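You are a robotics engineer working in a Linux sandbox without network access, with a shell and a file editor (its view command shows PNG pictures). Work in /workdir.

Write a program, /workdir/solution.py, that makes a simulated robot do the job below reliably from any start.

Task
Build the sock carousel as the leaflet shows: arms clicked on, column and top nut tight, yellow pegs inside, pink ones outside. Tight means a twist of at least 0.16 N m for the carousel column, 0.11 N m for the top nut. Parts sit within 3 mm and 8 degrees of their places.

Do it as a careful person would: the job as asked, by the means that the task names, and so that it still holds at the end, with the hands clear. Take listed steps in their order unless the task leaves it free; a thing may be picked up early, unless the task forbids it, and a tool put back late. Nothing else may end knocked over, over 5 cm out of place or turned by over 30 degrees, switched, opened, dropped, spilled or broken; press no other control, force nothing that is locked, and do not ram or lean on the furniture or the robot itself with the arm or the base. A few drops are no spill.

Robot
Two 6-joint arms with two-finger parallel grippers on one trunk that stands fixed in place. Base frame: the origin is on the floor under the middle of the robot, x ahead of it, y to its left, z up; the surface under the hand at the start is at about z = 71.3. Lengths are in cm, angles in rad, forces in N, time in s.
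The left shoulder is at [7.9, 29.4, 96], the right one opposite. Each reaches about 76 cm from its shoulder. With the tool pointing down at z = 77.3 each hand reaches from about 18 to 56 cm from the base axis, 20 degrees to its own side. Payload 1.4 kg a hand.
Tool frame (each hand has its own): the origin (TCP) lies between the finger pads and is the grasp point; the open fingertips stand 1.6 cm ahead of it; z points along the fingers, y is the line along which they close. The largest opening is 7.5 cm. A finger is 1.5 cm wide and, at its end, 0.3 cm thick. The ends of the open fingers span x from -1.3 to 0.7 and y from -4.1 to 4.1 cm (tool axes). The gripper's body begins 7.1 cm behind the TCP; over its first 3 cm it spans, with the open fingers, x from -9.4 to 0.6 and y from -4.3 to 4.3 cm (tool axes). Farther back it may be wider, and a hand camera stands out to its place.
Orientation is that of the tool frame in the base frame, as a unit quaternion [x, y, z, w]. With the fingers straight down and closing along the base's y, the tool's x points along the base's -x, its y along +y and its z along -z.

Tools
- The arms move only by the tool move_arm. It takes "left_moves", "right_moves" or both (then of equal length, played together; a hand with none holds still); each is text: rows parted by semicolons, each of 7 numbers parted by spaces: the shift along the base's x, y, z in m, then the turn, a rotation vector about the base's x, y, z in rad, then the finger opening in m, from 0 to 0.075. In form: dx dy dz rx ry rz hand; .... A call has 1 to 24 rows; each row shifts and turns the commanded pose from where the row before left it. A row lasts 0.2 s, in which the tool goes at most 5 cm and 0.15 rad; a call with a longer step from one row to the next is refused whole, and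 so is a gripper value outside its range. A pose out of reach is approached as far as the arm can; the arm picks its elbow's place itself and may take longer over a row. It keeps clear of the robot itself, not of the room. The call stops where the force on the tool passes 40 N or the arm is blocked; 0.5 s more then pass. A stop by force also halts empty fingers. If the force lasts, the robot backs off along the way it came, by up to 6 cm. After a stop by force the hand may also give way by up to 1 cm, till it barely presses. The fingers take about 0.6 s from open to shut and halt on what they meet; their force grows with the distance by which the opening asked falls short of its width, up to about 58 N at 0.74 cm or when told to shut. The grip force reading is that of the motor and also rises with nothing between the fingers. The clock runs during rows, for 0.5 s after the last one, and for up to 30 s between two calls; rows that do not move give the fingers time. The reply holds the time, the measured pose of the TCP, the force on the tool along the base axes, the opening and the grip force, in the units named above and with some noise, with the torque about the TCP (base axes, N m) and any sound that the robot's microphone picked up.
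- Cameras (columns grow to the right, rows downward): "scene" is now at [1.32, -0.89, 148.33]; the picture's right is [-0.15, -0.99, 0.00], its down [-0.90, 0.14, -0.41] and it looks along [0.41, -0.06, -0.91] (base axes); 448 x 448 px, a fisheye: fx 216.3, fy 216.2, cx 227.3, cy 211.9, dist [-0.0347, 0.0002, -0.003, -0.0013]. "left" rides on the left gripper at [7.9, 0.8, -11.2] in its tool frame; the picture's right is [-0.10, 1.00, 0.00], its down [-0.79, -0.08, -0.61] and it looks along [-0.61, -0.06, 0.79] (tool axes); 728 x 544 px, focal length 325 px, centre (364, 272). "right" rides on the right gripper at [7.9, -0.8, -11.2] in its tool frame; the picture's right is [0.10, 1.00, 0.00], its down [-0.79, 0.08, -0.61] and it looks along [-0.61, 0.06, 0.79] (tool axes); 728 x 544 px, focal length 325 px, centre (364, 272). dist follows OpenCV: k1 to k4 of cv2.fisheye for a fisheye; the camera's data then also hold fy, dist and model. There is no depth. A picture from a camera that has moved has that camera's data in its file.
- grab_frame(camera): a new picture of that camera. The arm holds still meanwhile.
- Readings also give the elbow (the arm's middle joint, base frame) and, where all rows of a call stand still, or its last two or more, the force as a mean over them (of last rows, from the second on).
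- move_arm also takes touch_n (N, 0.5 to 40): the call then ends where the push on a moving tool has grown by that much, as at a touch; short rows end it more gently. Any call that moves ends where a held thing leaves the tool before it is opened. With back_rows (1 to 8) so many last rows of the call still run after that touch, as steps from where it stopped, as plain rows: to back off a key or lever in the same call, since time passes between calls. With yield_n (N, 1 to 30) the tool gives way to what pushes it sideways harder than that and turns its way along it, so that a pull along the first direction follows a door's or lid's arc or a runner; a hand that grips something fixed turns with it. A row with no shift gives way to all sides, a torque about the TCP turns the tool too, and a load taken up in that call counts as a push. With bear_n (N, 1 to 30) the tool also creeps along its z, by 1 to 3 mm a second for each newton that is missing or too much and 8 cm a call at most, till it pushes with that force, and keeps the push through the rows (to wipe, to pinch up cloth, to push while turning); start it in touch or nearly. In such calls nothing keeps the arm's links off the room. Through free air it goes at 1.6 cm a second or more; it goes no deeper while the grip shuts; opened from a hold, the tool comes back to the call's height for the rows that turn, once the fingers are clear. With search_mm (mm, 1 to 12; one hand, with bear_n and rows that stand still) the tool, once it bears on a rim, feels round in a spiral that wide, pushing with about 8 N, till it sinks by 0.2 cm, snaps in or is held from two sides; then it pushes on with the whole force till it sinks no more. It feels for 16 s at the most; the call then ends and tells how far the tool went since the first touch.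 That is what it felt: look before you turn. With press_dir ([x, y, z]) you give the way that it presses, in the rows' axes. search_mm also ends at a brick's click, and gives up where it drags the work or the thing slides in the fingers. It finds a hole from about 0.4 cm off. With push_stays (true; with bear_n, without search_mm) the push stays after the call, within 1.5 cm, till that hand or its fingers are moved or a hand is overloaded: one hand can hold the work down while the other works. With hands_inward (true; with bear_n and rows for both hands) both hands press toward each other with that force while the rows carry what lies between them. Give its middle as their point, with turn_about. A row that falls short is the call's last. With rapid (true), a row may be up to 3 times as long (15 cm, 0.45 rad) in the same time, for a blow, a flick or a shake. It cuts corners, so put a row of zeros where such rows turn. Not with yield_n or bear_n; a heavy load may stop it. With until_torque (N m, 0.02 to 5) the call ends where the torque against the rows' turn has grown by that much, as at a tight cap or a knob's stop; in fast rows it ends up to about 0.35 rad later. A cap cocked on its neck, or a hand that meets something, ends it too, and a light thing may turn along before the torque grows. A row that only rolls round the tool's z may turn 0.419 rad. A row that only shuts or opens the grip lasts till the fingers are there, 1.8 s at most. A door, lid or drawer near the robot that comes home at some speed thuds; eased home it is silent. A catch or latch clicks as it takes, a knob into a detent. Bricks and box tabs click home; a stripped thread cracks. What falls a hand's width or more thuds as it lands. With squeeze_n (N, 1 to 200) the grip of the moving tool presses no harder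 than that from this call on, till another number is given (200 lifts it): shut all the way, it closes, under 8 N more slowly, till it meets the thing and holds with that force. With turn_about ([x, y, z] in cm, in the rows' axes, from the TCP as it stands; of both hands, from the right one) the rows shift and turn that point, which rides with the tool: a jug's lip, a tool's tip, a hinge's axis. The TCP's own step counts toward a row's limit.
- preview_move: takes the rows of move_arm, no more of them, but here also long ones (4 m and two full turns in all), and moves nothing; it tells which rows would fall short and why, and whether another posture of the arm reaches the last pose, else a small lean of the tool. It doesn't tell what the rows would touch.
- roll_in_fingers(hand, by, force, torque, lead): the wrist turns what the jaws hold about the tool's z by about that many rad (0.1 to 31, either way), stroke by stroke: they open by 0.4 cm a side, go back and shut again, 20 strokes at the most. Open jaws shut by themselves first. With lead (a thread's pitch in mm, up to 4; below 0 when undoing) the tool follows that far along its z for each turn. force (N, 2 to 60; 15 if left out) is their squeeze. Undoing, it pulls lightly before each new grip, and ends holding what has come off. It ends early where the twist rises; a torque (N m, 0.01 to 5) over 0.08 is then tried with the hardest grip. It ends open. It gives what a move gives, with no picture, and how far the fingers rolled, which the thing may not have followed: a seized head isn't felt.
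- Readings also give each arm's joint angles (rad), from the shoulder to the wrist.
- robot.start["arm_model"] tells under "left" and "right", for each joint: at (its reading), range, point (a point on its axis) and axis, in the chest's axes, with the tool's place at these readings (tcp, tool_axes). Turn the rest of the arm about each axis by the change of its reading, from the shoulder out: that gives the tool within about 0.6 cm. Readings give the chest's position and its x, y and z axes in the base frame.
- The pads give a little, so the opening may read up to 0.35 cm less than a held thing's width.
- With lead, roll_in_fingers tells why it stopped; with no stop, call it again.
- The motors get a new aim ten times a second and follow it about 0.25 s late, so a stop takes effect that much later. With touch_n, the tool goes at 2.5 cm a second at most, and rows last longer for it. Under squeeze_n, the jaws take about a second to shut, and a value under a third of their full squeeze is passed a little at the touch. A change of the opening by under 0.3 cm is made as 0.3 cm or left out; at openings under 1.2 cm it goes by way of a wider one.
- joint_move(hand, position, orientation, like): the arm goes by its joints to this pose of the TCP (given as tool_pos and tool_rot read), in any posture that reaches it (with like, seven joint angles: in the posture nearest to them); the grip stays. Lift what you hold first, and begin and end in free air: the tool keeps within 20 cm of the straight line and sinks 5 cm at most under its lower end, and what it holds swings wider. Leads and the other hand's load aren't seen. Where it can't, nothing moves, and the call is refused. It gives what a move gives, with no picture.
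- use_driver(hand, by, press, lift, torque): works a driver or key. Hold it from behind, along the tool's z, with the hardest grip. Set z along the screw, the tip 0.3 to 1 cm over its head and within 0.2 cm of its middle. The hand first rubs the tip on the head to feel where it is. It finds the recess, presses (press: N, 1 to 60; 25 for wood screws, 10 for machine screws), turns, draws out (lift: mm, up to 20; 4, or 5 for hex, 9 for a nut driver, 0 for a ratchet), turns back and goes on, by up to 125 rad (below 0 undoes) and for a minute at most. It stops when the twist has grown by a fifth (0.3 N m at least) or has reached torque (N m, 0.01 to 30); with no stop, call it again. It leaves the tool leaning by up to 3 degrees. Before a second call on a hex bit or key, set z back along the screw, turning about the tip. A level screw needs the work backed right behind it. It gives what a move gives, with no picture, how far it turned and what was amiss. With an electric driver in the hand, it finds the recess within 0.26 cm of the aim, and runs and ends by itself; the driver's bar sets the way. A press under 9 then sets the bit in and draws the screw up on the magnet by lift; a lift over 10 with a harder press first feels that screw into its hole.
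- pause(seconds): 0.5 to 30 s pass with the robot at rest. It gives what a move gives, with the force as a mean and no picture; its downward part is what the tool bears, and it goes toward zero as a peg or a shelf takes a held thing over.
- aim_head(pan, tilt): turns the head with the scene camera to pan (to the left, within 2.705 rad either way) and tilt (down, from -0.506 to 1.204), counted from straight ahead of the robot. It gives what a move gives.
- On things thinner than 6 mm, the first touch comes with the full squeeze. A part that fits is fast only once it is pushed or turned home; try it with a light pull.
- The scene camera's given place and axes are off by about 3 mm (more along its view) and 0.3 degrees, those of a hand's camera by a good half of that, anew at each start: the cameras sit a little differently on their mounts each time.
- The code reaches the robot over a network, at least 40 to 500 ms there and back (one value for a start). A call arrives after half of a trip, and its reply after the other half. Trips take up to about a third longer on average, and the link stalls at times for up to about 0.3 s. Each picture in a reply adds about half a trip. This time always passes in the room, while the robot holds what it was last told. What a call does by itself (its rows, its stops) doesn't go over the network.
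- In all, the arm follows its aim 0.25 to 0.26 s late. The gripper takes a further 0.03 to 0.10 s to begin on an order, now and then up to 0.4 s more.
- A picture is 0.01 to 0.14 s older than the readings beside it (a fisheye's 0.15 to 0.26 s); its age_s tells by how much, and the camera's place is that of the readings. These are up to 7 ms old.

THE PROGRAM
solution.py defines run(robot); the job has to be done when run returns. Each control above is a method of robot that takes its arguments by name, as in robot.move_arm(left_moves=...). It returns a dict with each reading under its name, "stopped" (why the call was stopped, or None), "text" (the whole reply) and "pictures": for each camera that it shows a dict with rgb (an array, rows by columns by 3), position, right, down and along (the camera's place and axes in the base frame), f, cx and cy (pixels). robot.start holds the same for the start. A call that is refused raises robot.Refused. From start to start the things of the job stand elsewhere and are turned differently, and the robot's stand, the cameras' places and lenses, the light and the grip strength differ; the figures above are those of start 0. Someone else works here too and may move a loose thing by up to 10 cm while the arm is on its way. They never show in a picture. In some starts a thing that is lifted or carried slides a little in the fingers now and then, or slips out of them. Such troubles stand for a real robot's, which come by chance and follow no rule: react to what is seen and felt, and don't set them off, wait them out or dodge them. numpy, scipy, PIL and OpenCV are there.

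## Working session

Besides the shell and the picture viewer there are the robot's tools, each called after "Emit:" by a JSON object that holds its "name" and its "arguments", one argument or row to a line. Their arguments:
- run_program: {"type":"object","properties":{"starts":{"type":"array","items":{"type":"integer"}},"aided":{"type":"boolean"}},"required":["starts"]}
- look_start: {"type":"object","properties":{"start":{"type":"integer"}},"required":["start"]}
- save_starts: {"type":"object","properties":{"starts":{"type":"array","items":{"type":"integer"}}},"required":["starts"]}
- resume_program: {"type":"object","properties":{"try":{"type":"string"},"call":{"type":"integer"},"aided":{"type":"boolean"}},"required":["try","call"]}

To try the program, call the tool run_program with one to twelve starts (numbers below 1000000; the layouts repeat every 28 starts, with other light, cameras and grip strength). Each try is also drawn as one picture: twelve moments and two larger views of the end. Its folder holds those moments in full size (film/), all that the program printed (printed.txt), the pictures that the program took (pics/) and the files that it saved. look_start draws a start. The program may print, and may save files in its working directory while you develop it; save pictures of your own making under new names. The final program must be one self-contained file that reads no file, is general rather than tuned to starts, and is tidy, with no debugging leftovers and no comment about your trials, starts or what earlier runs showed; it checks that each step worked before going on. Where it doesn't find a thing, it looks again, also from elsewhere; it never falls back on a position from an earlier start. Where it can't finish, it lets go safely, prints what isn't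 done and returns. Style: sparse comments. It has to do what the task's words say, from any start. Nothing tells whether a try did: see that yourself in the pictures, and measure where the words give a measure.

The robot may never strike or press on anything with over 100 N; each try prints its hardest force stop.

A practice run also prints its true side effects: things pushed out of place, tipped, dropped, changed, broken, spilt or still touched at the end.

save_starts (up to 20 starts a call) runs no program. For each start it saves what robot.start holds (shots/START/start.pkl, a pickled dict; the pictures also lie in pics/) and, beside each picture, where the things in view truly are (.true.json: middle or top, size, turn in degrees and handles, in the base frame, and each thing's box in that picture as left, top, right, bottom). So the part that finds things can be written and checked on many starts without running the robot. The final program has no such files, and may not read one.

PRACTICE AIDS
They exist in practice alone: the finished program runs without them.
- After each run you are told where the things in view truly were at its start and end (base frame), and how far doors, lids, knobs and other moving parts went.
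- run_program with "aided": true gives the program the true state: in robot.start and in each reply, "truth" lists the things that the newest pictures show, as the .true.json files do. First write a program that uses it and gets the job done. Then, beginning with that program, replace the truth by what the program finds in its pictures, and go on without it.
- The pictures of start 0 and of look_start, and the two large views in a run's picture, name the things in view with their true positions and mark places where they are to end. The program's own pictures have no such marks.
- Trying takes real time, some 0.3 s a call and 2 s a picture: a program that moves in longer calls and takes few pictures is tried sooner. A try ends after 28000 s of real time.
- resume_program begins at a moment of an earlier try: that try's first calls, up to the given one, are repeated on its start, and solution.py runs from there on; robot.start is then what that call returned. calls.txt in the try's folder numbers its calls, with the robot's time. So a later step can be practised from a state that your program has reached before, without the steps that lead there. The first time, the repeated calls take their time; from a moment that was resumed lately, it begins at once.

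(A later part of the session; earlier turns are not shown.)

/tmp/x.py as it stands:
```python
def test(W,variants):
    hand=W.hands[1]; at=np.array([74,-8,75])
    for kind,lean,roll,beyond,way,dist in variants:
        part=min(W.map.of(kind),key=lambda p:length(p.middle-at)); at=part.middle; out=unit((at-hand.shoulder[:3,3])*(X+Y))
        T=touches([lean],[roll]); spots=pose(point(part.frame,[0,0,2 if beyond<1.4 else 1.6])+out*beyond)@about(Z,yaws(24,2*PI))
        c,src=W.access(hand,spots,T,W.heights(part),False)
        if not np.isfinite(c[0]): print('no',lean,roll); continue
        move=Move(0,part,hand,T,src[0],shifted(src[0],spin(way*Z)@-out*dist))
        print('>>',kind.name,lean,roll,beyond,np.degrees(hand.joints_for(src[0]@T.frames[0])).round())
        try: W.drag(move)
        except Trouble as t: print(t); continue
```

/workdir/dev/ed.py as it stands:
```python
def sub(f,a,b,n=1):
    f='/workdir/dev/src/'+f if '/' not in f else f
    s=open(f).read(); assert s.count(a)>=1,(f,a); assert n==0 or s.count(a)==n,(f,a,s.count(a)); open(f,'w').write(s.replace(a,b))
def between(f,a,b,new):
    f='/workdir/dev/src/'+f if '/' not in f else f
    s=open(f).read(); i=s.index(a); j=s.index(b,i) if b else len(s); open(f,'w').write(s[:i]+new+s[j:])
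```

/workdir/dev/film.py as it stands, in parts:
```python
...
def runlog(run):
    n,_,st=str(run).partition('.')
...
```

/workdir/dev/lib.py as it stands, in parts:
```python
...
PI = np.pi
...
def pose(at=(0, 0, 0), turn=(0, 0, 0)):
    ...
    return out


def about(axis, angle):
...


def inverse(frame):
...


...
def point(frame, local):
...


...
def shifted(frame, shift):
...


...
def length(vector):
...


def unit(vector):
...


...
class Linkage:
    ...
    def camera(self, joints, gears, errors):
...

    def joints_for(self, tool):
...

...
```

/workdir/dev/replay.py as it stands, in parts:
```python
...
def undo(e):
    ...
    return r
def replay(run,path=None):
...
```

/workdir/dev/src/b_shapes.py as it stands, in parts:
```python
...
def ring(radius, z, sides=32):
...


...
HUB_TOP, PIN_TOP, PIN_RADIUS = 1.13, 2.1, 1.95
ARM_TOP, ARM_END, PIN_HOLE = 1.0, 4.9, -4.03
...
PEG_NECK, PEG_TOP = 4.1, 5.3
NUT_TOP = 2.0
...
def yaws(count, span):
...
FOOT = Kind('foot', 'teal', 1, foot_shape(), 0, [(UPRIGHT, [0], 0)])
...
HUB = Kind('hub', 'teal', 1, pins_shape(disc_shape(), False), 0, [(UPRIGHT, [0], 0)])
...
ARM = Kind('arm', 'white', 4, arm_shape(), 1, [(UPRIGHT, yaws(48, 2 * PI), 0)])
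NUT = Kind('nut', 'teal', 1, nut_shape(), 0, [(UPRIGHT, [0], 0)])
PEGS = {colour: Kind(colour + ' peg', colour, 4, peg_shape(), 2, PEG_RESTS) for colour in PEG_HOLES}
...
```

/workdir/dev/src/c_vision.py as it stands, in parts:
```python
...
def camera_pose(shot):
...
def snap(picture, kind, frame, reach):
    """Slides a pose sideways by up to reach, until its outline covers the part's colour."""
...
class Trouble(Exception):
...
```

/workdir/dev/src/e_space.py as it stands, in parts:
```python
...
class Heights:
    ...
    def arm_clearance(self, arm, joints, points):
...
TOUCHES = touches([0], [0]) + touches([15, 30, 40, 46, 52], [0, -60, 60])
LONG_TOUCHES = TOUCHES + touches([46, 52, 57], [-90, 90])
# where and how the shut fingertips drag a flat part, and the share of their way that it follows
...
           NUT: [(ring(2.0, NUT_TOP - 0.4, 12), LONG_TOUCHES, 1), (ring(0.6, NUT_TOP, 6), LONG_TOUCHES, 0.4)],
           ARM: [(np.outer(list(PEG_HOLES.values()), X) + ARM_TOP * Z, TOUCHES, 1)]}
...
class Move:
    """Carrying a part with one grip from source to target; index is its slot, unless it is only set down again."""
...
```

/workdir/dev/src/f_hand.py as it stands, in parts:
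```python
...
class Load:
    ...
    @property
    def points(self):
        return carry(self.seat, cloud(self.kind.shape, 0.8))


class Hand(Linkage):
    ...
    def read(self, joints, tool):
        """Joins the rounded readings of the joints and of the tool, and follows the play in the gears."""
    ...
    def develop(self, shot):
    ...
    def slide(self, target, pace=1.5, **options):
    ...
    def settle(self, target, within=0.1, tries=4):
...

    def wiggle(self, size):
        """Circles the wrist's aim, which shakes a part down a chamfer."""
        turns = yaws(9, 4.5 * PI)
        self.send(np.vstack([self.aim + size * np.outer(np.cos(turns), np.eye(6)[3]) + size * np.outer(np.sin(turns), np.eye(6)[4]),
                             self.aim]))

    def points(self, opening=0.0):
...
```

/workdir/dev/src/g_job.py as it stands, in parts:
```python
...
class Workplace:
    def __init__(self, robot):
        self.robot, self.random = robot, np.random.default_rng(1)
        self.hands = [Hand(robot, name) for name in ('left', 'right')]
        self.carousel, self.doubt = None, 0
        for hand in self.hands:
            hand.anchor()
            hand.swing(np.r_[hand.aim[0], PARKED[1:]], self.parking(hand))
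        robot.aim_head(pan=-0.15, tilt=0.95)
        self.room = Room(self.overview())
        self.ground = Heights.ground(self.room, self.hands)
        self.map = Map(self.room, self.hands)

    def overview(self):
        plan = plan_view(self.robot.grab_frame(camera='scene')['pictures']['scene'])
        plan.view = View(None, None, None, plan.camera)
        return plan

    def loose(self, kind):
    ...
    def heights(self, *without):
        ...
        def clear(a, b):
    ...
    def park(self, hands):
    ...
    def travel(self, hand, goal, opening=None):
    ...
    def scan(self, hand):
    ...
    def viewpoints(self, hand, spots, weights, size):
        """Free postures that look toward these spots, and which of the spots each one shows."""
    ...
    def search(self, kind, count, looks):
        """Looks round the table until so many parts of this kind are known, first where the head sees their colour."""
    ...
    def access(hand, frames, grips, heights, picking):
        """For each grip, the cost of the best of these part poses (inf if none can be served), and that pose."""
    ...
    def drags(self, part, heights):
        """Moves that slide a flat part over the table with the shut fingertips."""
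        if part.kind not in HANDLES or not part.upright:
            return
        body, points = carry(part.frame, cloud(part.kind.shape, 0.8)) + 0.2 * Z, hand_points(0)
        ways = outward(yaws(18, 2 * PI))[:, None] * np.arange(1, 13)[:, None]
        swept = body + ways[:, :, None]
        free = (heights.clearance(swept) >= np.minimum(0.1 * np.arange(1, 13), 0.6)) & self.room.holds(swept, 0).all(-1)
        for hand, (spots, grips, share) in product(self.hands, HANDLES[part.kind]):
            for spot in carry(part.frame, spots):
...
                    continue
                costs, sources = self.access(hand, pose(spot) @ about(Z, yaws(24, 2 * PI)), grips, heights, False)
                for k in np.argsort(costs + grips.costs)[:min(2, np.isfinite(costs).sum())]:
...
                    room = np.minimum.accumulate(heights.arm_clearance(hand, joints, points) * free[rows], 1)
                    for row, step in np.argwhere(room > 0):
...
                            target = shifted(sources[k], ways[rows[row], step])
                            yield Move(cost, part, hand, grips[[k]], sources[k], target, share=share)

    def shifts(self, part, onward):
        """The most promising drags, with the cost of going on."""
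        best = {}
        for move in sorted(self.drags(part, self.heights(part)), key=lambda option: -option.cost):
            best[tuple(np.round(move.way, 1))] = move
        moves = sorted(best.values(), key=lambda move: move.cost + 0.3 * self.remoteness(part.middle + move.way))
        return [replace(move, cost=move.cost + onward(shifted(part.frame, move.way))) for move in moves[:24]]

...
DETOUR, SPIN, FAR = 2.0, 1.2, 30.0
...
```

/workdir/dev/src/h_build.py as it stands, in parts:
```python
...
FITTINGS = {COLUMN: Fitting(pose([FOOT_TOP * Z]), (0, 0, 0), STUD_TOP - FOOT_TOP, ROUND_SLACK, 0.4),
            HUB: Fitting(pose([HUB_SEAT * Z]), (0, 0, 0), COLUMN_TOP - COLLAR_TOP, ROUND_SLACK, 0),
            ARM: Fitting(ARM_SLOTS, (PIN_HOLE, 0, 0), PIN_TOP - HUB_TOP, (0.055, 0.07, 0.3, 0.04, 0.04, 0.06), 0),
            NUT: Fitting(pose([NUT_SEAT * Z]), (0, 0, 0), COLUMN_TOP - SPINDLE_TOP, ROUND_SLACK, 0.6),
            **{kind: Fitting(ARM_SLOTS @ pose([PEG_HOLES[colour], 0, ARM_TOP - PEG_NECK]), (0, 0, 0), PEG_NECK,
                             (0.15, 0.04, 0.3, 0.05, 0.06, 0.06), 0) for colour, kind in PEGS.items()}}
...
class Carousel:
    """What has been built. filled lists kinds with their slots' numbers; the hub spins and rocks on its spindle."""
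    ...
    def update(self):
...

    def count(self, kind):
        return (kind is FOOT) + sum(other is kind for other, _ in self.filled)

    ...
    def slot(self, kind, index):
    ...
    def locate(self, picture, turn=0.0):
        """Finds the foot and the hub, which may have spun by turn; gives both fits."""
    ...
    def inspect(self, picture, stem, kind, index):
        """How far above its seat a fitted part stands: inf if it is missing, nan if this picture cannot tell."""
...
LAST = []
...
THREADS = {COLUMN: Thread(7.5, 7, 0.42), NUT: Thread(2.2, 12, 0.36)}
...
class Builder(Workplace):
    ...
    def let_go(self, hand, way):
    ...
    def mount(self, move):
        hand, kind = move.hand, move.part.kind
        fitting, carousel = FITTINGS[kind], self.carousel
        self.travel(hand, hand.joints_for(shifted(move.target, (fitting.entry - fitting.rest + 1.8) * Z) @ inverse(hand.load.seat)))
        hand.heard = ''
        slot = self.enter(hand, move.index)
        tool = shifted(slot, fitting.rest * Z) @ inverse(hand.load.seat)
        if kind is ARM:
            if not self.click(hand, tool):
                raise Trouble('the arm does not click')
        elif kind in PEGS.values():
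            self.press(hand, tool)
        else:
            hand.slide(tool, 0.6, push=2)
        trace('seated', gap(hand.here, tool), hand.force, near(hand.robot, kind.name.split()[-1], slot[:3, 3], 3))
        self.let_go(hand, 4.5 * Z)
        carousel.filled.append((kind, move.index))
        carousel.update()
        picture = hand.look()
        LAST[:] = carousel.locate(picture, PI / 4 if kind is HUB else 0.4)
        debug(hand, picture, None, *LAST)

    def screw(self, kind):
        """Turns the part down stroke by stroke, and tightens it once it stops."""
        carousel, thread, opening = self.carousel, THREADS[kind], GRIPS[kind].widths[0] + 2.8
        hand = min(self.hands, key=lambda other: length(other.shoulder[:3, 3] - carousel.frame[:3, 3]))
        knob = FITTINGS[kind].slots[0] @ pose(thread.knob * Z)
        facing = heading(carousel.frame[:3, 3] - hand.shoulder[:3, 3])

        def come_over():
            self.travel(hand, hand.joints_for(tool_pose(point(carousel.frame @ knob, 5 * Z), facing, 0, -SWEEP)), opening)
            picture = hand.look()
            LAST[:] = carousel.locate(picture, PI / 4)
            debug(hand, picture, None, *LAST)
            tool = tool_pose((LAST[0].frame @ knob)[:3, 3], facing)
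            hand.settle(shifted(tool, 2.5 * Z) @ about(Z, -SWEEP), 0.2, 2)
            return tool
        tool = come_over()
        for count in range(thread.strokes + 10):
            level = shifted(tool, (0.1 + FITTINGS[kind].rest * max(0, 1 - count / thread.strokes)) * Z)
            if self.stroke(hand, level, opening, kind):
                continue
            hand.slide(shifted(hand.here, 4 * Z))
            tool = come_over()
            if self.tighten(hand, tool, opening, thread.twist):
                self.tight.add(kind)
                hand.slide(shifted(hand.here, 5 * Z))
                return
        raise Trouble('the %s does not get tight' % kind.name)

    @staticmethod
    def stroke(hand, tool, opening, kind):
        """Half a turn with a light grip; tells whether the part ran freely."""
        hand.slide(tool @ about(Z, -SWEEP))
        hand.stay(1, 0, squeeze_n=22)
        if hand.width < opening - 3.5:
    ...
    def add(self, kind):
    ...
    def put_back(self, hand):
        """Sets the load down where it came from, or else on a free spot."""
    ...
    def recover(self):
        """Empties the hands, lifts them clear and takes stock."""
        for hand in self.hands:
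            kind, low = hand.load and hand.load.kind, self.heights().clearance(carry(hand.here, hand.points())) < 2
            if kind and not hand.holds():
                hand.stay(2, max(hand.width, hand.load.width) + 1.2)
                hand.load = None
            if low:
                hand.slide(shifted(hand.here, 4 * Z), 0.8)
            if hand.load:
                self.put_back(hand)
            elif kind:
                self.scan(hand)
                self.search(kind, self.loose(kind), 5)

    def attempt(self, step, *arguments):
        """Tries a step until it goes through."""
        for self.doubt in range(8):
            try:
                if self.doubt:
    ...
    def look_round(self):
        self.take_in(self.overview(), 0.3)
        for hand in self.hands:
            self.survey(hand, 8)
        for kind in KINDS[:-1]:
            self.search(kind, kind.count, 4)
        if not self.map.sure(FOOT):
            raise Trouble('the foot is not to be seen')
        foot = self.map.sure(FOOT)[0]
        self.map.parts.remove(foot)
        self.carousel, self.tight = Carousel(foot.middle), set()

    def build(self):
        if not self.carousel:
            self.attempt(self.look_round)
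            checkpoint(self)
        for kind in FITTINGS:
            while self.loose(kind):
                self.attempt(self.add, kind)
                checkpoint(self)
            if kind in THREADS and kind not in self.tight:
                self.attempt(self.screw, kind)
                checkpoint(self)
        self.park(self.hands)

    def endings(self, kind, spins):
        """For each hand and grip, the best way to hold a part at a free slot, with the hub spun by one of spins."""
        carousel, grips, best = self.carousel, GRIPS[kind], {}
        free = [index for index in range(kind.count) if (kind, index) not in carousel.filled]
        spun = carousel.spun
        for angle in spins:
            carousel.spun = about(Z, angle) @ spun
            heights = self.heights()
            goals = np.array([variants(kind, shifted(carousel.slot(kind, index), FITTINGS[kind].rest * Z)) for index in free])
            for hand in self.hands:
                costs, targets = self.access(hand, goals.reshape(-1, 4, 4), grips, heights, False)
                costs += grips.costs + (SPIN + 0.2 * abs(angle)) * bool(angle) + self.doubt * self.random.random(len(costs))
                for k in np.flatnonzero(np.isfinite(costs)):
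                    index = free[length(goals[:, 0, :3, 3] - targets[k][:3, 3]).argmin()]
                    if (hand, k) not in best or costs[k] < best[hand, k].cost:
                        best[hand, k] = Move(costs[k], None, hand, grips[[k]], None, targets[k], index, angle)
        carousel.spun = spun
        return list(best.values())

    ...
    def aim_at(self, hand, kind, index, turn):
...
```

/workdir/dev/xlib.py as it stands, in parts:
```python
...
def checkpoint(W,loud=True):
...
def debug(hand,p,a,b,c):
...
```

```bash
cd /workdir; cat > /tmp/e.py <<'EOF'
import sys; sys.path.insert(0,'/workdir/dev')
from ed import *
sub('e_space.py',"HANDLES = {HUB: [(np.array([HUB_TOP * Z]), TOUCHES, 1)],","HANDLES = {HUB: [(np.array([HUB_TOP * Z]), TOUCHES, 1), (ring(0.9, HUB_TOP + 0.3, 6), LONG_TOUCHES, 0.6)],")
sub('e_space.py',"(ring(0.4, NUT_TOP, 6), LONG_TOUCHES, 0.4)","(ring(0.6, NUT_TOP, 6), LONG_TOUCHES, 0.4)")
between('g_job.py','''                inward = (part.middle - spot)''','    def shifts(self','''                behind = ways[:, 0] @ unit((part.middle - spot) * (X + Y))
                hooking = part.kind is NUT and share == 1
                rows = np.flatnonzero(free[:, 2] & (behind > (0.9 if hooking else -2)))
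                if not len(rows) or length((spot - hand.shoulder[:3, 3])[:2]) > 76:
                    continue
                costs, sources = self.access(hand, pose(spot) @ about(Z, yaws(24, 2 * PI)), grips, heights, False)
                for k in np.argsort(costs + grips.costs)[:min(2, np.isfinite(costs).sum())]:
                    joints = hand.joints_for(shifted(sources[k] @ grips.frames[k], ways[rows]))
                    room = np.minimum.accumulate(heights.arm_clearance(hand, joints, points) * free[rows], 1)
                    for row, step in np.argwhere(room > 0):
                        if step % 3 == 2 and step < (3 if share < 1 else 6 if hooking else 12):
                            cost = DETOUR + 1 + costs[k] + grips.costs[k] + 0.3 / (room[row, step] + 0.05)
                            cost += (1 - share) * (3 - behind[rows[row]] + self.random.random())
                            target = shifted(sources[k], ways[rows[row], step])
                            yield Move(cost, part, hand, grips[[k]], sources[k], target, share=share)

''')
EOF
python3 /tmp/e.py; dev/simall "[0,19]" 900
```

```text
0 18s ~cl90:5.8 Cl60:1.7 >hl52:65.9[d72 roll84 way2@159 yaw44] ~nl40:3.2 >hl52:7.8[d71 roll-85 way9@-142 yaw43] Hl40:1.0 Al-15:2.7 Al10:3.0 Al30:3.6 ~al10:5.3 Al*20:2.1 Nl10:0.7 Yr30:1.3 s60 Yr30:2.8 Yl50:1.9 s90 Yr50:3.1 Pl20:1.2 Pr30:1.3 Pl10:1.9 s30 Pr*40:4.2 
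19 15s ~al10:2.9 ~al10:3.0 Cl60:1.7 Hl30:0.9 Al*10:2.2 Al10:2.3 Al10:2.5 Al-15:2.5 Yr30:1.3 Yr50:2.3 Yl50:3.1 s60 Yr40:3.1 Pr30:1.3 Pl20:1.4 s90 Pr20:3.2 Pl*0:3.2 
     BAD [('nut', 'no hand can take hol', [(array([73.6, -2.3]), 73)])]
```

```bash
cd /workdir; cat > /tmp/e.py <<'EOF'
import sys; sys.path.insert(0,'/workdir/dev')
from ed import *
sub('e_space.py',"(ring(0.6, NUT_TOP, 6), LONG_TOUCHES, 0.4)","(ring(0.7, NUT_TOP, 8), LONG_TOUCHES, 0.4)")
sub('h_build.py','''        self.let_go(hand, 4.5 * Z)
        carousel.filled.append((kind, move.index))
        carousel.update()
        picture = hand.look()
        LAST[:] = carousel.locate(picture, PI / 4 if kind is HUB else 0.4)
        debug(hand, picture, None, *LAST)
''','''        self.let_go(hand, 4.5 * Z)
        carousel.filled.append((kind, move.index))
        carousel.update()
        self.check(hand, [(kind, move.index)], PI / 4 if kind is HUB else 0.4)

    def check(self, hand, entries, turn):
        """Makes sure that these fitted parts sit home, looking again from elsewhere where a picture leaves doubt."""
        carousel, heights = self.carousel, {entry: [] for entry in entries}
        for look in range(5):
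            if look or not hand:
                hand = self.face_carousel(heights)
            picture = hand.look()
            LAST[:] = stem, _ = carousel.locate(picture, turn)
            debug(hand, picture, None, *LAST)
            for (kind, index), seen in list(heights.items()):
                limit = 0.2 + (FITTINGS[kind].rest + 0.3) * (kind in THREADS and kind not in self.tight)
                height = carousel.inspect(picture, stem, kind, index)
                seen += [height] * (not np.isnan(height))
                if height < limit:
                    del heights[kind, index]
                elif len(seen) > 1 and min(seen[-2:]) == np.inf:
                    carousel.remove(kind, index)
                    self.tight.discard(kind)
                    raise Trouble('the %s has not stayed in its place' % kind.name)
                elif len(seen) > 1 and max(seen[-2:]) < np.inf:
                    self.push_home(kind, index, seen[-1])
                    seen.clear()
                    break
            if not heights:
                return
        raise Trouble('not seen to sit home: ' + ', '.join(kind.name for kind, _ in heights))

    def face_carousel(self, entries):
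        """Takes a hand to where its camera sees these parts from the side."""
        spots = np.array([point(self.carousel.slot(kind, index), kind.shape.middle + Z) for kind, index in entries])
        options = []
        for hand in self.hands:
            joints, shows = self.viewpoints(hand, spots, np.ones(len(spots)), 300)
            sights = spots.mean(0) - hand.camera(joints, 0.0, hand.errors)[:, :3, 3]
            scores = shows.sum(1) - 0.1 * length(sights) - 2 * np.abs(unit(sights)[:, 2] + 0.65)
            options += [(score, hand, stop) for score, stop in zip(scores, joints)]
        _, hand, joints = max(options, key=lambda option: option[0] + 0.7 * self.random.random())
        self.travel(hand, joints)
        return hand

    def push_home(self, kind, index, height):
        """Presses a part that stands proud with the shut fingertips."""
        if kind in THREADS:
            self.tight.discard(kind)
            return
        top = pose({HUB: (1.0, 0, HUB_TOP), ARM: (PIN_HOLE + 1.2, 0, ARM_TOP)}.get(kind, (0, 0, PEG_TOP)))
        spots = shifted(self.carousel.slot(kind, index) @ top, (height + 1.2) * Z) @ about(Z, yaws(24, 2 * PI))
        heights, options = self.heights(), []
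        for hand in self.hands:
            costs, frames = self.access(hand, spots, TOUCHES, heights, False)
            options += zip(costs + 4 * TOUCHES.costs, [hand] * len(costs), frames @ TOUCHES.frames)
        cost, hand, tool = min(options, key=lambda option: option[0])
        if not np.isfinite(cost):
            raise Trouble('no hand can press the %s home' % kind.name)
        self.travel(hand, hand.joints_for(shifted(tool, 3 * Z)), 0.0)
        tool = shifted(tool, (self.aim_at(hand, kind, index, 0.2) @ top - spots[0])[:3, 3])
        hand.settle(shifted(tool, (height + 0.8) * Z), 0.15, 3)
        hand.heard = ''
        (self.click if kind is ARM else self.press)(hand, tool)
        hand.slide(shifted(hand.here, 4 * Z))
''')
sub('h_build.py','''    def count(self, kind):
''','''    def remove(self, kind, index):
        self.filled.remove((kind, index))
        self.update()

    def count(self, kind):
''')
sub('h_build.py','''            if hand.load:
                self.put_back(hand)
            elif kind:
                self.scan(hand)
                self.search(kind, self.loose(kind), 5)
''','''            if hand.load:
                self.put_back(hand)
            elif kind:
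                self.scan(hand)
                self.search(kind, self.loose(kind), 5)
        if self.carousel and self.carousel.lost:
            self.park(self.hands)
            self.carousel.frame = snap(self.overview(), FOOT, self.carousel.frame, 13)
            self.carousel.lost = False
''')
between('h_build.py','    def build(self','    def endings(self','''    def next_step(self):
        """Does the next thing that the leaflet asks for; tells whether all is built and checked."""
        if not self.carousel:
            return self.look_round()
        for kind in FITTINGS:
            if self.loose(kind):
                return self.add(kind)
            if kind in THREADS and kind not in self.tight:
                return self.screw(kind)
        self.check(None, self.carousel.filled, 0.4)
        return len(self.tight) == len(THREADS)

    def build(self):
        for _ in range(70):
            if self.attempt(self.next_step):
                return self.park(self.hands)
            checkpoint(self)
        raise Trouble('it takes too many steps')

    def give_up(self):
        """Puts down what is held, draws the hands back and tells what is left to do."""
        for step in (self.recover, lambda: self.park(self.hands)):
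            try:
                step()
            except (Trouble, self.robot.Refused):
                pass
        left = ['%s (%d)' % (kind.name, self.loose(kind)) for kind in FITTINGS if self.loose(kind)]
        left += ['tightening the ' + kind.name for kind in THREADS if kind not in self.tight]
        return ', '.join(left) or 'the last check'

''')
sub('h_build.py',"self.carousel, self.tight = Carousel(foot.middle), set()","self.carousel = Carousel(foot.middle)")
sub('g_job.py',"self.carousel, self.doubt = None, 0","self.carousel, self.tight, self.doubt = None, set(), 0")
between('f_hand.py','    def wiggle(self','    def points(self','')
EOF
python3 /tmp/e.py; dev/simall "[19,0]" 900 | grep -c BAD
cat > /tmp/t.py <<'EOF'
import sys; sys.path.insert(0,'/workdir/dev')
from replay import *
for run,calls in (('33',None),):
    d,L=runlog(run); print([e['n'] for e in L['log'] if e['kind']=='grab_frame'])
for run,n in (('23',260),('28',424),('28',401),('32',530),('33',599),('33',627),('33',686)):
    st=glob.glob('/workdir/runs/*_start1/state_%d.pkl'%n)
    st=[s for s in st if int(s.split('/')[3][:3])<=33][-1]; run=str(int(st.split('/')[3][:3]))
    d,L=runlog(run); e=[e for e in L['log'] if e['kind']=='grab_frame' and e['n']<=n][-1]
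    W=replay(run,st); h=W.hands[e['kw']['camera']=='right']; shot=undo(e)['pictures'][h.name]
    h.read(h.reading,camera_pose(shot)@inverse(h.mount)); p=h.develop(shot); print(run,n,e['n'])
    C=W.carousel; stem,rot=C.locate(p,0.3); t=time.time()
    for en in C.filled: C.inspect(p,stem,*en)
    if C.count(NUT):
        for en in [(PEGS['pink'],0),(PEGS['pink'],1)]:
            C.filled.append(en); C.inspect(p,stem,*en); C.filled.pop()
    print(time.time()-t)
EOF
python3 /tmp/t.py
```

```text
1
[533, 543, 550, 554, 559, 566, 571, 574, 579, 584, 589, 599, 601, 609, 614, 621, 627, 629, 640, 647, 652, 659, 668, 675, 680, 686]Traceback (most recent call last):
  File "/tmp/t.py", line 9, in <module>
    W=replay(run,st); h=W.hands[e['kw']['camera']=='right']; shot=undo(e)['pictures'][h.name]
  File "/workdir/dev/replay.py", line 26, in replay
    import re; return boot(Fake(L,int(re.findall(r'(\d+)\.pkl',path)[0])),path)[1]
                      ~~~~^^^^^^^^^^^^^^^^^^^^^^^^^^^^^^^^^^^^^^^^^^^^^^^^^^^^^
  File "<string>", line 2388, in boot
  File "<string>", line 1726, in update
AttributeError: 'Carousel' object has no attribute 'filled'
```

```bash
cd /workdir; echo "" > /tmp/x.py; dev/go
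```

```text
(no output)
```

Emit:
{"name": "run_program", "arguments": {
  "starts": [1,2,3,5],
  "aided": true
}}

```text
start 1: the program ran to its end; ended at 1337 s after 866 calls; force stops 0; side effects: none; picture: runs/047_start1/film.png
truly, at the start (base frame, cm): weighted carousel foot middle [37.8, 6.1, 75.8], turned -91.0 degrees; carousel hub middle [48.3, -24.1, 75.1], turned -125.0 degrees; carousel arm middle [23.7, -17.2, 74.5], turned -106.0 degrees; carousel arm middle [30.4, -15.8, 74.5], turned -90.0 degrees; carousel arm middle [36.0, -13.1, 74.5], turned -89.0 degrees; carousel arm middle [46.2, -9.7, 74.5], turned -100.0 degrees; yellow sock peg middle [44.6, -32.5, 76.6], turned 139.0 degrees; yellow sock peg middle [20.9, -27.7, 76.6], turned 162.0 degrees; yellow sock peg middle [41.3, -15.9, 76.6], turned 88.0 degrees; yellow sock peg middle [38.8, -22.3, 76.6], turned 23.0 degrees; pink sock peg middle [32.1, -8.1, 76.6], turned 170.0 degrees; pink sock peg middle [41.5, -10.3, 76.6], turned 174.0 degrees; pink sock peg middle [47.9, -37.4, 76.6], turned -103.0 degrees; carousel column middle [26.3, -3.3, 75.6], turned -171.0 degrees; top nut middle [63.9, -34.8, 75.0], turned -179.0 degrees; peg block middle [32.5, -29.5, 75.2], turned -90.0 degrees
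truly, at the end (base frame, cm): weighted carousel foot middle [37.8, 6.1, 75.8], turned -92.0 degrees; carousel hub middle [37.8, 6.1, 85.8], turned -83.0 degrees; carousel arm middle [31.8, 5.5, 86.4], turned -175.0 degrees; carousel arm middle [38.6, 0.2, 86.4], turned -82.0 degrees; carousel arm middle [37.0, 12.1, 86.4], turned 97.0 degrees; carousel arm middle [43.7, 6.6, 86.4], turned 3.0 degrees; yellow sock peg middle [43.7, 6.6, 85.6], turned -176.0 degrees; yellow sock peg middle [22.7, -4.6, 74.8], turned -15.0 degrees; yellow sock peg middle [37.0, 12.1, 85.7], turned 97.0 degrees; yellow sock peg middle [31.9, 5.5, 85.6], turned 3.0 degrees; pink sock peg middle [32.1, -8.1, 76.6], turned 170.0 degrees; pink sock peg middle [24.1, -41.3, 76.6], turned -158.0 degrees; pink sock peg middle [41.5, -10.3, 76.6], turned 174.0 degrees; carousel column middle [37.8, 6.1, 82.1], turned 58.0 degrees; top nut middle [37.8, 6.1, 88.0], turned -119.0 degrees; peg block middle [32.5, -29.5, 75.2], turned -90.0 degrees
 5.53] dz 0.06 spun [-0.01 -0.05  0.07] [2.2 0.5 3.2] [(-85.0, 0)]
[837]    miss [ 0.32 16.68  1.24  0.47 -0.33 -0.55]
   [842] met 0.92/11 0.78/132 0.66/245 seat [-2.61  0.01  5.52] dz 0.04 spun [ 0.01 -0.06  0.09] [2.1 0.9 3.3] [(-85.0, 0)]
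[842]    miss [ 0.28 -1.06 -0.28 -0.43 -0.27 -0.46]
   [845] met 0.92/11 0.75/133 0.68/237 seat [-2.61  0.01  5.52] dz 0.05 spun [ 0.   -0.03  0.08] [1.9 0.5 3.2] [(-85.0, 0)]
[845]    miss [ 0.13 -0.04 -0.09 -0.33 -0.28 -0.63]
[846] dip 0.40 [-1.8 -2.1  2.1] [([38.1, 0.0, 89.5], 95.0, 2, 86.8)]
[847] press 6 3.37 [ 1.4 -4.1 14.8]
[848] press 9 3.29 [ 0.3 -3.4 19.1]
[849] press 12 3.15 [-0.2 -4.6 21.5]
[850] press 15 2.74 [-0.5 -4.1 24.9]
[851] press 15 2.56 [ 0.3 -4.9 25.9]
[852] press 18 2.45 [-0.2 -5.  28.9]
[853] press 21 2.36 [-0.3 -3.8 32.7]
[854] press 24 2.28 [ 0.8 -5.7 36.7]
[855] seated [-0.02  0.09  3.47  0.04 -0.03  0.03] [-3.2 -3.   4.4] [([38.3, 0.3, 89.5], 95.0, 1, 86.8)]
   [859] met 0.85/123 0.55/318 seat  dz 0.01 spun [-0.    0.    0.06] [1.1 0.1 7.8] [(-83.0, 0)]
[859] inspect yellow peg 3 3.90 met 0.30 22.00 colour 0.00 0.86
   [861] met 0.72/93 0.72/215 seat  dz 0.06 spun [ 0.   -0.03  0.  ] [-0.4  0.2  7.1] [(-83.0, 0)]
[861] inspect yellow peg 3 1.45 met 0.37 53.07 colour 0.00 0.70
Trying again: the yellow peg has not stayed in its place
[861] TROUBLE the yellow peg has not stayed in its place
[866] search yellow peg 1 1
Trying again: no hand can take hold of the yellow peg
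[866] TROUBLE no hand can take hold of the yellow peg
Trying again: no hand can take hold of the yellow peg
[866] TROUBLE no hand can take hold of the yellow peg
Trying again: no hand can take hold of the yellow peg
[866] TROUBLE no hand can take hold of the yellow peg
Trying again: no hand can take hold of the yellow peg
[866] TROUBLE no hand can take hold of the yellow peg
Trying again: no hand can take hold of the yellow peg
[866] TROUBLE no hand can take hold of the yellow peg
Trying again: no hand can take hold of the yellow peg
[866] TROUBLE no hand can take hold of the yellow peg
Trying again: no hand can take hold of the yellow peg
[866] TROUBLE no hand can take hold of the yellow peg
Traceback (most recent call last):
  File "solution.py", line 2415, in run
    W.build()
    ~~~~~~~^^
  File "solution.py", line 2236, in build
    if self.attempt(self.next_step):
       ~~~~~~~~~~~~^^^^^^^^^^^^^^^^
  File "solution.py", line 2208, in attempt
    raise Trouble('too many setbacks')
<run_path>.Trouble: too many setbacks

start 2: the program ran to its end; ended at 1982 s after 1376 calls; force stops 0; side effects: none; picture: runs/047_start2/film.png
truly, at the start (base frame, cm): weighted carousel foot middle [28.6, 16.6, 75.8], turned -42.0 degrees; carousel hub middle [68.2, -13.9, 75.1], turned 139.0 degrees; carousel arm middle [33.2, -7.7, 74.5], turned 118.0 degrees; carousel arm middle [38.7, -3.7, 74.5], turned 114.0 degrees; carousel arm middle [43.9, 0.0, 74.5], turned -42.0 degrees; carousel arm middle [44.2, 5.4, 74.5], turned -43.0 degrees; yellow sock peg middle [39.6, -12.7, 76.6], turned 122.0 degrees; yellow sock peg middle [52.8, 4.4, 76.6], turned 142.0 degrees; yellow sock peg middle [60.3, -16.3, 76.6], turned -68.0 degrees; yellow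 sock peg middle [56.6, -20.5, 76.6], turned 108.0 degrees; pink sock peg middle [46.9, -22.4, 76.6], turned -145.0 degrees; pink sock peg middle [55.9, 1.8, 76.6], turned -89.0 degrees; pink sock peg middle [62.7, -22.4, 76.6], turned 139.0 degrees; pink sock peg middle [58.4, -25.0, 76.6], turned -119.0 degrees; carousel column middle [43.2, 19.7, 75.6], turned -53.0 degrees; top nut middle [66.2, -1.9, 75.0], turned 133.0 degrees
truly, at the end (base frame, cm): weighted carousel foot middle [28.5, 16.6, 75.8], turned -41.0 degrees; carousel hub middle [28.5, 16.7, 85.8], turned -175.0 degrees; carousel arm middle [28.3, 22.6, 86.4], turned 91.0 degrees; carousel arm middle [22.6, 16.0, 86.4], turned -173.0 degrees; carousel arm middle [34.5, 17.2, 86.4], turned 5.0 degrees; carousel arm middle [29.2, 10.7, 86.4], turned -83.0 degrees; yellow sock peg middle [29.2, 10.7, 85.6], turned 97.0 degrees; yellow sock peg middle [34.5, 17.2, 85.6], turned -175.0 degrees; yellow sock peg middle [22.6, 16.0, 85.6], turned 8.0 degrees; yellow sock peg middle [43.7, 20.7, 74.6], turned 40.0 degrees; pink sock peg middle [55.9, 1.8, 76.6], turned -89.0 degrees; carousel column middle [28.5, 16.6, 82.1], turned 102.0 degrees; top nut middle [28.5, 16.6, 88.0], turned -164.0 degrees; carousel leaflet middle [59.0, 25.0, 87.3], turned -45.0 degrees; crank grip middle [20.5, 33.9, 75.7], turned 135.0 degrees; peg block middle [50.9, -12.0, 75.2], turned -45.0 degrees
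ot stayed in its place
[1341] move yellow peg 4.16 right [0.7] [0.64] [1.98] 2 [ 60.68 -16.57  76.65]
[1345] confirm yellow peg 0.95 56.86 0.88 [ 0.12 -0.12 -0.   -0.   -0.   -0.02] [ 0.03  0.01 -0.02]
[1348] confirm yellow peg 0.94 70.23 0.85 [ 0.02  0.06 -0.07 -0.    0.    0.03] [ 0.13  0.06 -0.07]
[1349] pick miss [ 0.01 -0.02  0.17 -0.   -0.    0.  ]
   [1353] met 0.83/72 0.80/102 0.64/323 seat [ 3.5  -0.07  4.61] dz -0.12 spun [ 0.01  0.03 -0.02] [0.4 0.3 7.7] [(-173.0, 0)]
[1353]    miss [ 1.37 -5.05 -3.85  0.6  -0.06  0.2 ]
   [1360] met 0.88/72 0.78/123 0.61/331 seat [ 3.46 -0.06  4.63] dz -0.07 spun [ 0.02  0.03 -0.  ] [0.5 0.3 8. ] [(-173.0, 0)]
[1360]    miss [-0.47 -0.12  0.12 -0.09 -0.3   0.79]
[1361] dip 0.68 [-0.2 -2.2  3.2] [([22.7, 15.9, 89.0], 5.0, 2, 86.3)]
[1362] press 6 1.28 [-0.3  0.4  7.2]
[1363] press 6 -0.09 [-0.3 -1.4 13.8]
[1364] press 6 -0.11 [-0.4 -1.8 14.5]
[1365] press 9 -0.28 [-0.6 -2.6 16.3]
[1366] seated [ 0.1   0.06  0.16  0.01  0.   -0.  ] [-0.8 -0.1 -3.6] [([22.6, 16.0, 85.7], 8.0, 1, 83.1)]
   [1370] met 0.77/92 0.55/346 seat  dz -0.14 spun [ 0.04 -0.03  0.01] [-0.1  0.5  5.5] [(-175.0, 0)]
[1370] inspect yellow peg 2 0.08 met 0.78 56.23 colour 0.90 0.61
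== state 1370 t=1967 cpu=124 [('yellow peg', 2)]
[1376] search yellow peg 1 1
Trying again: no hand can take hold of the yellow peg
[1376] TROUBLE no hand can take hold of the yellow peg
Trying again: no hand can take hold of the yellow peg
[1376] TROUBLE no hand can take hold of the yellow peg
Trying again: no hand can take hold of the yellow peg
[1376] TROUBLE no hand can take hold of the yellow peg
Trying again: no hand can take hold of the yellow peg
[1376] TROUBLE no hand can take hold of the yellow peg
Trying again: no hand can take hold of the yellow peg
[1376] TROUBLE no hand can take hold of the yellow peg
Trying again: no hand can take hold of the yellow peg
[1376] TROUBLE no hand can take hold of the yellow peg
Trying again: no hand can take hold of the yellow peg
[1376] TROUBLE no hand can take hold of the yellow peg
Trying again: no hand can take hold of the yellow peg
[1376] TROUBLE no hand can take hold of the yellow peg
Traceback (most recent call last):
  File "solution.py", line 2415, in run
    W.build()
    ~~~~~~~^^
  File "solution.py", line 2236, in build
    if self.attempt(self.next_step):
       ~~~~~~~~~~~~^^^^^^^^^^^^^^^^
  File "solution.py", line 2208, in attempt
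    raise Trouble('too many setbacks')
<run_path>.Trouble: too many setbacks

start 3: the program ran to its end; ended at 1640 s after 949 calls; force stops 0; side effects: none; picture: runs/047_start3/film.png
truly, at the start (base frame, cm): weighted carousel foot middle [37.8, -7.3, 75.8], turned -91.0 degrees; carousel hub middle [48.7, -39.9, 75.1], turned -78.0 degrees; carousel arm middle [25.4, -28.1, 74.5], turned 110.0 degrees; carousel arm middle [32.2, -57.6, 74.5], turned -91.0 degrees; carousel arm middle [31.1, -29.3, 74.5], turned 85.0 degrees; carousel arm middle [38.1, -24.1, 74.5], turned -109.0 degrees; yellow sock peg middle [31.2, -17.4, 76.6], turned 65.0 degrees; yellow sock peg middle [45.9, -47.3, 76.6], turned -33.0 degrees; yellow sock peg middle [49.2, -9.0, 76.6], turned 147.0 degrees; yellow sock peg middle [37.0, -33.6, 76.6], turned -3.0 degrees; pink sock peg middle [23.5, -10.8, 76.6], turned -46.0 degrees; pink sock peg middle [25.7, -36.5, 76.6], turned -15.0 degrees; pink sock peg middle [39.5, -57.9, 76.6], turned -105.0 degrees; pink sock peg middle [29.4, -37.3, 76.6], turned 99.0 degrees; carousel column middle [46.5, -23.1, 75.6], turned -70.0 degrees; top nut middle [56.3, -51.8, 75.0], turned 84.0 degrees
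truly, at the end (base frame, cm): weighted carousel foot middle [37.8, -7.3, 75.8], turned -92.0 degrees; carousel hub middle [37.8, -7.3, 85.8], turned -38.0 degrees; carousel arm middle [33.1, -3.6, 86.4], turned 141.0 degrees; carousel arm middle [41.6, -2.7, 86.4], turned 49.0 degrees; carousel arm middle [42.5, -11.0, 86.4], turned -38.0 degrees; carousel arm middle [34.0, -12.0, 86.4], turned -129.0 degrees; yellow sock peg middle [34.1, -12.0, 85.6], turned 52.0 degrees; yellow sock peg middle [26.1, -1.5, 74.6], turned 14.0 degrees; yellow sock peg middle [42.4, -11.0, 85.7], turned 144.0 degrees; yellow sock peg middle [33.1, -3.6, 85.6], turned -39.0 degrees; pink sock peg middle [31.7, -14.9, 85.6], turned 52.0 degrees; pink sock peg middle [45.4, -13.3, 85.8], turned 142.0 degrees; pink sock peg middle [30.2, -1.3, 85.6], turned 141.0 degrees; pink sock peg middle [44.0, 0.1, 85.7], turned -130.0 degrees; carousel column middle [37.8, -7.3, 82.1], turned -100.0 degrees; top nut middle [37.8, -7.3, 88.0], turned 144.0 degrees
 0.99 0.45
Trying again: the carousel is not where it was
[933] TROUBLE the carousel is not where it was
   [939] met 0.82/154 0.67/342 seat  dz 0.14 spun [ 0.08 -0.07  0.03] [  0.5  -0.8 -39.6] [(-38.0, 0)]
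[939] inspect column 0 0.00 met 0.82 56.44 colour 0.36 0.46
[939] inspect hub 0 -0.06 met 0.85 31.00 colour 0.83 0.18
[939] inspect arm 3 0.07 met 0.97 53.00 colour 0.74 0.62
[939] inspect arm 1 0.03 met 0.87 29.00 colour 0.85 0.44
[939] inspect arm 2 -0.01 met 0.89 35.00 colour 0.85 0.59
[939] inspect arm 0 -0.02 met 0.91 47.00 colour 0.82 0.68
[939] inspect nut 0 0.02 met 0.85 100.38 colour 0.99 0.99
[939] inspect yellow peg 3 0.06 met 0.84 36.00 colour 0.96 0.36
[939] inspect yellow peg 1 0.99 met 0.41 25.37 colour 0.14 0.56
[939] inspect yellow peg 0 0.18 met 0.88 39.65 colour 0.87 0.59
[939] inspect yellow peg 2 0.13 met 0.81 24.73 colour 0.93 0.55
[939] inspect pink peg 3 0.17 met 0.70 44.00 colour 0.92 0.37
[939] inspect pink peg 2 0.23 met 0.77 26.03 colour 0.88 0.61
[939] inspect pink peg 1 0.10 met 0.74 22.22 colour 0.83 0.38
[939] inspect pink peg 0 0.19 met 0.69 39.64 colour 0.90 0.59
   [941] met 0.82/114 0.63/280 seat  dz 0.16 spun [ 0.   -0.11  0.02] [  0.2  -0.  -39.4] [(-38.0, 0)]
[941] inspect hub 0 -0.03 met 0.78 19.00 colour 0.93 0.15
[941] inspect yellow peg 1 0.95 met 0.49 28.68 colour 0.00 0.56
Trying again: the yellow peg has not stayed in its place
[941] TROUBLE the yellow peg has not stayed in its place
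[947] search yellow peg 0 1
[949] search yellow peg 1 1
Trying again: no hand can take hold of the yellow peg
[949] TROUBLE no hand can take hold of the yellow peg
Trying again: no hand can take hold of the yellow peg
[949] TROUBLE no hand can take hold of the yellow peg
Trying again: no hand can take hold of the yellow peg
[949] TROUBLE no hand can take hold of the yellow peg
Trying again: no hand can take hold of the yellow peg
[949] TROUBLE no hand can take hold of the yellow peg
Trying again: no hand can take hold of the yellow peg
[949] TROUBLE no hand can take hold of the yellow peg
Trying again: no hand can take hold of the yellow peg
[949] TROUBLE no hand can take hold of the yellow peg
Traceback (most recent call last):
  File "solution.py", line 2415, in run
    W.build()
    ~~~~~~~^^
  File "solution.py", line 2236, in build
    if self.attempt(self.next_step):
       ~~~~~~~~~~~~^^^^^^^^^^^^^^^^
  File "solution.py", line 2208, in attempt
    raise Trouble('too many setbacks')
<run_path>.Trouble: too many setbacks

start 5: the program ran to its end; ended at 1809 s after 1299 calls; force stops 0; side effects: none; picture: runs/047_start5/film.png
truly, at the start (base frame, cm): weighted carousel foot middle [36.6, -19.8, 75.8], turned -96.0 degrees; carousel hub middle [59.6, -64.4, 75.1], turned -165.0 degrees; carousel arm middle [31.3, -39.8, 74.5], turned -65.0 degrees; carousel arm middle [48.0, -36.4, 74.5], turned -64.0 degrees; carousel arm middle [29.2, -30.2, 74.5], turned -180.0 degrees; carousel arm middle [46.1, -63.2, 74.5], turned 173.0 degrees; yellow sock peg middle [37.3, -41.3, 76.6], turned -155.0 degrees; yellow sock peg middle [26.1, -63.5, 76.6], turned 58.0 degrees; yellow sock peg middle [38.6, -45.0, 76.6], turned -23.0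 degrees; pink sock peg middle [20.9, -25.9, 76.6], turned 104.0 degrees; pink sock peg middle [29.9, -47.4, 76.6], turned 41.0 degrees; pink sock peg middle [24.6, -17.4, 76.6], turned 63.0 degrees; pink sock peg middle [22.5, -40.8, 76.6], turned -130.0 degrees; carousel column middle [50.7, -17.6, 75.6], turned 73.0 degrees; top nut middle [48.3, -56.6, 75.0], turned 82.0 degrees; crank arm middle [36.5, 3.3, 75.4], turned -90.0 degrees
truly, at the end (base frame, cm): weighted carousel foot middle [36.5, -19.9, 75.8], turned -95.0 degrees; carousel hub middle [36.5, -19.9, 85.8], turned -43.0 degrees; carousel arm middle [40.6, -15.5, 86.4], turned 47.0 degrees; carousel arm middle [32.2, -15.8, 86.4], turned 136.0 degrees; carousel arm middle [40.9, -24.0, 86.4], turned -43.0 degrees; carousel arm middle [32.2, -24.0, 86.4], turned -138.0 degrees; yellow sock peg middle [40.8, -23.9, 85.6], turned -43.0 degrees; yellow sock peg middle [40.6, -15.5, 85.6], turned -133.0 degrees; yellow sock peg middle [50.1, -26.6, 74.8], turned 170.0 degrees; yellow sock peg middle [32.2, -15.8, 85.6], turned 137.0 degrees; pink sock peg middle [20.9, -25.9, 76.6], turned 104.0 degrees; pink sock peg middle [29.9, -47.4, 76.6], turned 41.0 degrees; pink sock peg middle [23.6, -31.9, 76.7], turned -59.0 degrees; pink sock peg middle [22.5, -40.8, 76.6], turned -130.0 degrees; carousel column middle [36.5, -19.9, 82.1], turned 178.0 degrees; top nut middle [36.5, -19.9, 88.0], turned 99.0 degrees
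 [ 1.25 -0.03  5.63] dz 0.06 spun [-0.01 -0.02  0.1 ] [ 0.6 -0.  47.2] [(-43.0, 0)]
[1255]    miss [ 4.38 -8.85 -1.67  0.15 -1.46  0.81]
   [1259] met 0.82/56 0.91/110 0.73/265 seat [ 1.34 -0.03  5.61] dz 0.03 spun [ 0.01 -0.02  0.11] [ 0.6 -0.  47.1] [(-43.0, 0)]
[1259]    miss [ 0.09  0.76  0.05  0.01 -0.14  0.67]
[1260] dip -0.15 [-3.3 -0.3  9.8] [([33.0, -23.8, 89.5], -135.0, 3, 86.8)]
   [1262] met 0.82/56 0.89/114 0.75/272 seat [ 1.52 -0.04  5.55] dz 0.08 spun [-0.01 -0.01  0.11] [ 0.3 -0.1 46.7] [(-43.0, 0)]
[1262]    miss [-1.01  2.31 -1.93 -0.42 -1.16  0.13]
   [1267] met 0.80/56 0.88/109 0.75/264 seat [ 1.52 -0.04  5.55] dz 0.06 spun [-0.01 -0.    0.12] [ 0.2 -0.2 46.6] [(-43.0, 0)]
[1267]    miss [ 0.1  -0.48 -0.28 -0.71 -1.53  0.2 ]
   [1272] met 0.83/56 0.88/111 0.72/263 seat [ 1.51 -0.03  5.56] dz 0.07 spun [-0.03  0.02  0.12] [-0.1 -0.3 46.2] [(-43.0, 0)]
[1272]    miss [-0.1   1.85 -0.23 -0.74 -1.44 -0.29]
   [1277] met 0.81/56 0.90/110 0.74/265 seat [ 1.52 -0.04  5.55] dz 0.07 spun [-0.04  0.02  0.12] [-0.2 -0.4 46.2] [(-43.0, 0)]
[1277]    miss [ 0.06  0.14 -0.28 -0.82 -1.48 -0.01]
[1282] dip -0.17 [-3.5 -0.8  7.1] [([32.8, -23.8, 89.5], -135.0, 3, 86.8)]
Trying again: the yellow peg does not go in
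[1283] TROUBLE the yellow peg does not go in
[1294] move yellow peg 3.43 right [0.17] [0.02] [1.38] 2 [ 50.79 -26.58  76.64]
[1296] confirm yellow peg 0.28 20.00 0.13 [ 0.07 -0.05  0.01 -0.    0.    0.05] [-0.    0.    0.01]
Trying again: the yellow peg is not where it was
[1296] TROUBLE the yellow peg is not where it was
[1296] move yellow peg 3.59 right [-0.26] [0.43] [1.98] 2 [ 50.79 -26.58  76.64]
[1298] confirm yellow peg 0.37 35.00 0.00 [ 0.09  0.12 -0.   -0.   -0.   -0.02] [ 0. -0. -0.]
Trying again: the yellow peg is not where it was
[1298] TROUBLE the yellow peg is not where it was
Trying again: no hand can take hold of the yellow peg
[1299] TROUBLE no hand can take hold of the yellow peg
Trying again: no hand can take hold of the yellow peg
[1299] TROUBLE no hand can take hold of the yellow peg
Trying again: no hand can take hold of the yellow peg
[1299] TROUBLE no hand can take hold of the yellow peg
Traceback (most recent call last):
  File "solution.py", line 2415, in run
    W.build()
    ~~~~~~~^^
  File "solution.py", line 2236, in build
    if self.attempt(self.next_step):
       ~~~~~~~~~~~~^^^^^^^^^^^^^^^^
  File "solution.py", line 2208, in attempt
    raise Trouble('too many setbacks')
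<run_path>.Trouble: too many setbacks
```

```bash
cd /workdir; for s in 1 2 3 5; do echo "== $s"; grep -h "TROUBLE\|\] move\|== state\|spin" runs/047_start$s/printed.txt | grep -v "no hand can take" | sed -e 's/\] move /] /' -e 's/== state \([0-9]*\) t=\([0-9]*\) .*/S\1/' -e 's/TROUBLE the/!/' -e 's/ \[[^]]*\] \[[^]]*\] \([0-9None]*\) \[.*//' | tr '\n' ' ' | cut -c1-2600; echo; done
```

```text
== 1
S43 [43] column 5.60 right [-1.57] [45] ! column is not where it was [45] column 5.61 right [-1.57] S62 [62] column 1.12 right [-0.7] [64] ! column is not where it was [65] column 1.37 right [-0.87] [75] ! right arm was stopped: stopped in row 1 (right hand): the held thing left the tool; the commanded pose is now the measured one [88] column 2.29 right [-1.05] S107 S176 [176] hub 0.59 right [0.35] S204 [204] arm 2.25 right [0.35] S262 [262] arm 2.71 left [0.7] S320 [320] arm 2.55 left [0.17] S377 [377] arm 6.29 right [0.17] S395 [395] arm 2.75 left [0.35] S494 [494] nut 0.87 right [0.52] S517 S602 [602] yellow peg 1.41 right [0.35] S656 [656] yellow peg 1.53 right [0.52] [697] ! carousel is not where it was [700] yellow peg 1.75 right [0.35] [709] ! right arm does not reach so far [717] yellow peg 1.70 right [0.35] [724] ! right arm does not reach so far [732] yellow peg 1.69 right [0.35] [740] ! right arm does not reach so far [748] yellow peg 1.54 right [0.52] S797 [797] yellow peg 2.68 right [-0.52] [861] ! yellow peg has not stayed in its place 

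== 2
S44 [44] arm 3.17 left [0.17] S62 [62] column 2.73 left [1.19] [64] ! column is not where it was [64] column 1.50 left [-0.87] [95] ! carousel is not where it was [107] column 1.79 left [-0.87] [114] ! column is not where it was [115] column 1.68 left [-1.05] [117] ! column is not where it was [117] column 1.57 left [-1.05] [143] ! carousel is not where it was [157] column 3.71 left [-1.05] [160] ! column is not where it was [161] column 6.90 left [1.31] S200 S265 [265] hub 1.03 right [0.7] S295 [295] arm 2.30 left [0.35] S329 [329] arm 2.45 left [0.] [331] ! arm is not where it was [331] arm 3.17 left [0.] [333] ! arm is not where it was [333] arm 4.37 left [0.52] S362 [367] arm 2.37 right [0.52] S409 [409] arm 2.52 left [0.] S436 [436] nut 1.37 right [0.91] [459] ! carousel is not where it was S545 [545] yellow peg 1.25 left [0.35] S588 [588] yellow peg 1.45 left [0.35] [840] ! yellow peg does not go in [851] yellow peg 1.71 left [0.52] [855] ! yellow peg is not where it was [856] yellow peg 2.12 left [0.35] S896 [896] yellow peg 2.18 right [0.7] [1096] ! yellow peg does not go in [1106] yellow peg 2.30 right [0.7] [1341] ! yellow peg has not stayed in its place [1341] yellow peg 4.16 right [0.7] S1370 

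== 3
S47 [47] pink peg 2.91 right [0.] S65 [65] yellow peg 2.65 right [0.] S82 [82] yellow peg 3.00 right [0.17] S98 [98] column 2.41 right [1.31] S133 S250 [250] hub 0.72 right [0.17] S276 [276] arm 2.32 right [0.35] S300 [300] arm 2.34 right [0.17] S326 [326] arm 3.02 right [0.52] S370 [370] arm 2.96 right [0.] S398 [398] nut 0.92 right [0.35] S423 S502 [502] yellow peg 1.15 right [0.17] S527 [527] yellow peg 1.24 right [0.52] [632] ! carousel is not where it was [634] yellow peg 1.70 right [-0.26] S671 [671] yellow peg 1.35 right [0.] S699 [699] pink peg 1.18 right [0.35] S739 [739] pink peg 1.31 right [0.35] [749] ! carousel is not where it was [760] pink peg 1.58 right [0.52] [770] ! carousel is not where it was [783] pink peg 1.75 right [0.] S817 [817] pink peg 1.97 right [0.17] [842] ! carousel is not where it was [855] pink peg 1.72 right [0.17] S894 [894] pink peg 1.78 right [-0.26] [933] ! carousel is not where it was [941] ! yellow peg has not stayed in its place 

== 5
S45 [45] arm 2.88 right [0.17] S62 [62] pink peg 2.81 right [0.] S79 [79] arm 2.96 right [0.17] S95 [95] column 1.46 right [-1.05] [97] ! column is not where it was [104] column 2.53 right [1.31] [109] ! column is not where it was [109] column 2.78 right [-1.05] [111] ! column is not where it was [112] column 3.49 right [-1.31] [114] ! column is not where it was [114] column 7.09 right [1.22] S131 [131] column 1.57 right [1.19] S281 S345 [345] hub 1.05 right [0.7] S367 [367] arm 2.31 right [0.35] S396 [396] arm 2.37 right [0.17] S426 [426] arm 2.45 right [0.35] S470 [470] arm 2.58 right [0.17] S499 [499] nut 0.63 right [0.35] S521 S602 [602] yellow peg 1.36 right [0.17] S637 [637] yellow peg 1.52 right [0.17] S673 [673] yellow peg 1.28 right [0.17] S719 [719] yellow peg 2.00 right [0.17] [985]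 ! yellow peg does not go in [995] yellow peg 2.58 right [0.17] [997] ! yellow peg is not where it was [997] spin 1.05 [1004] spin 0.52 [1011] yellow peg 3.20 right [0.17] [1283] ! yellow peg does not go in [1294] yellow peg 3.43 right [0.17] [1296] ! yellow peg is not where it was [1296] yellow peg 3.59 right [-0.26] [1298] ! yellow peg is not where it was 
```

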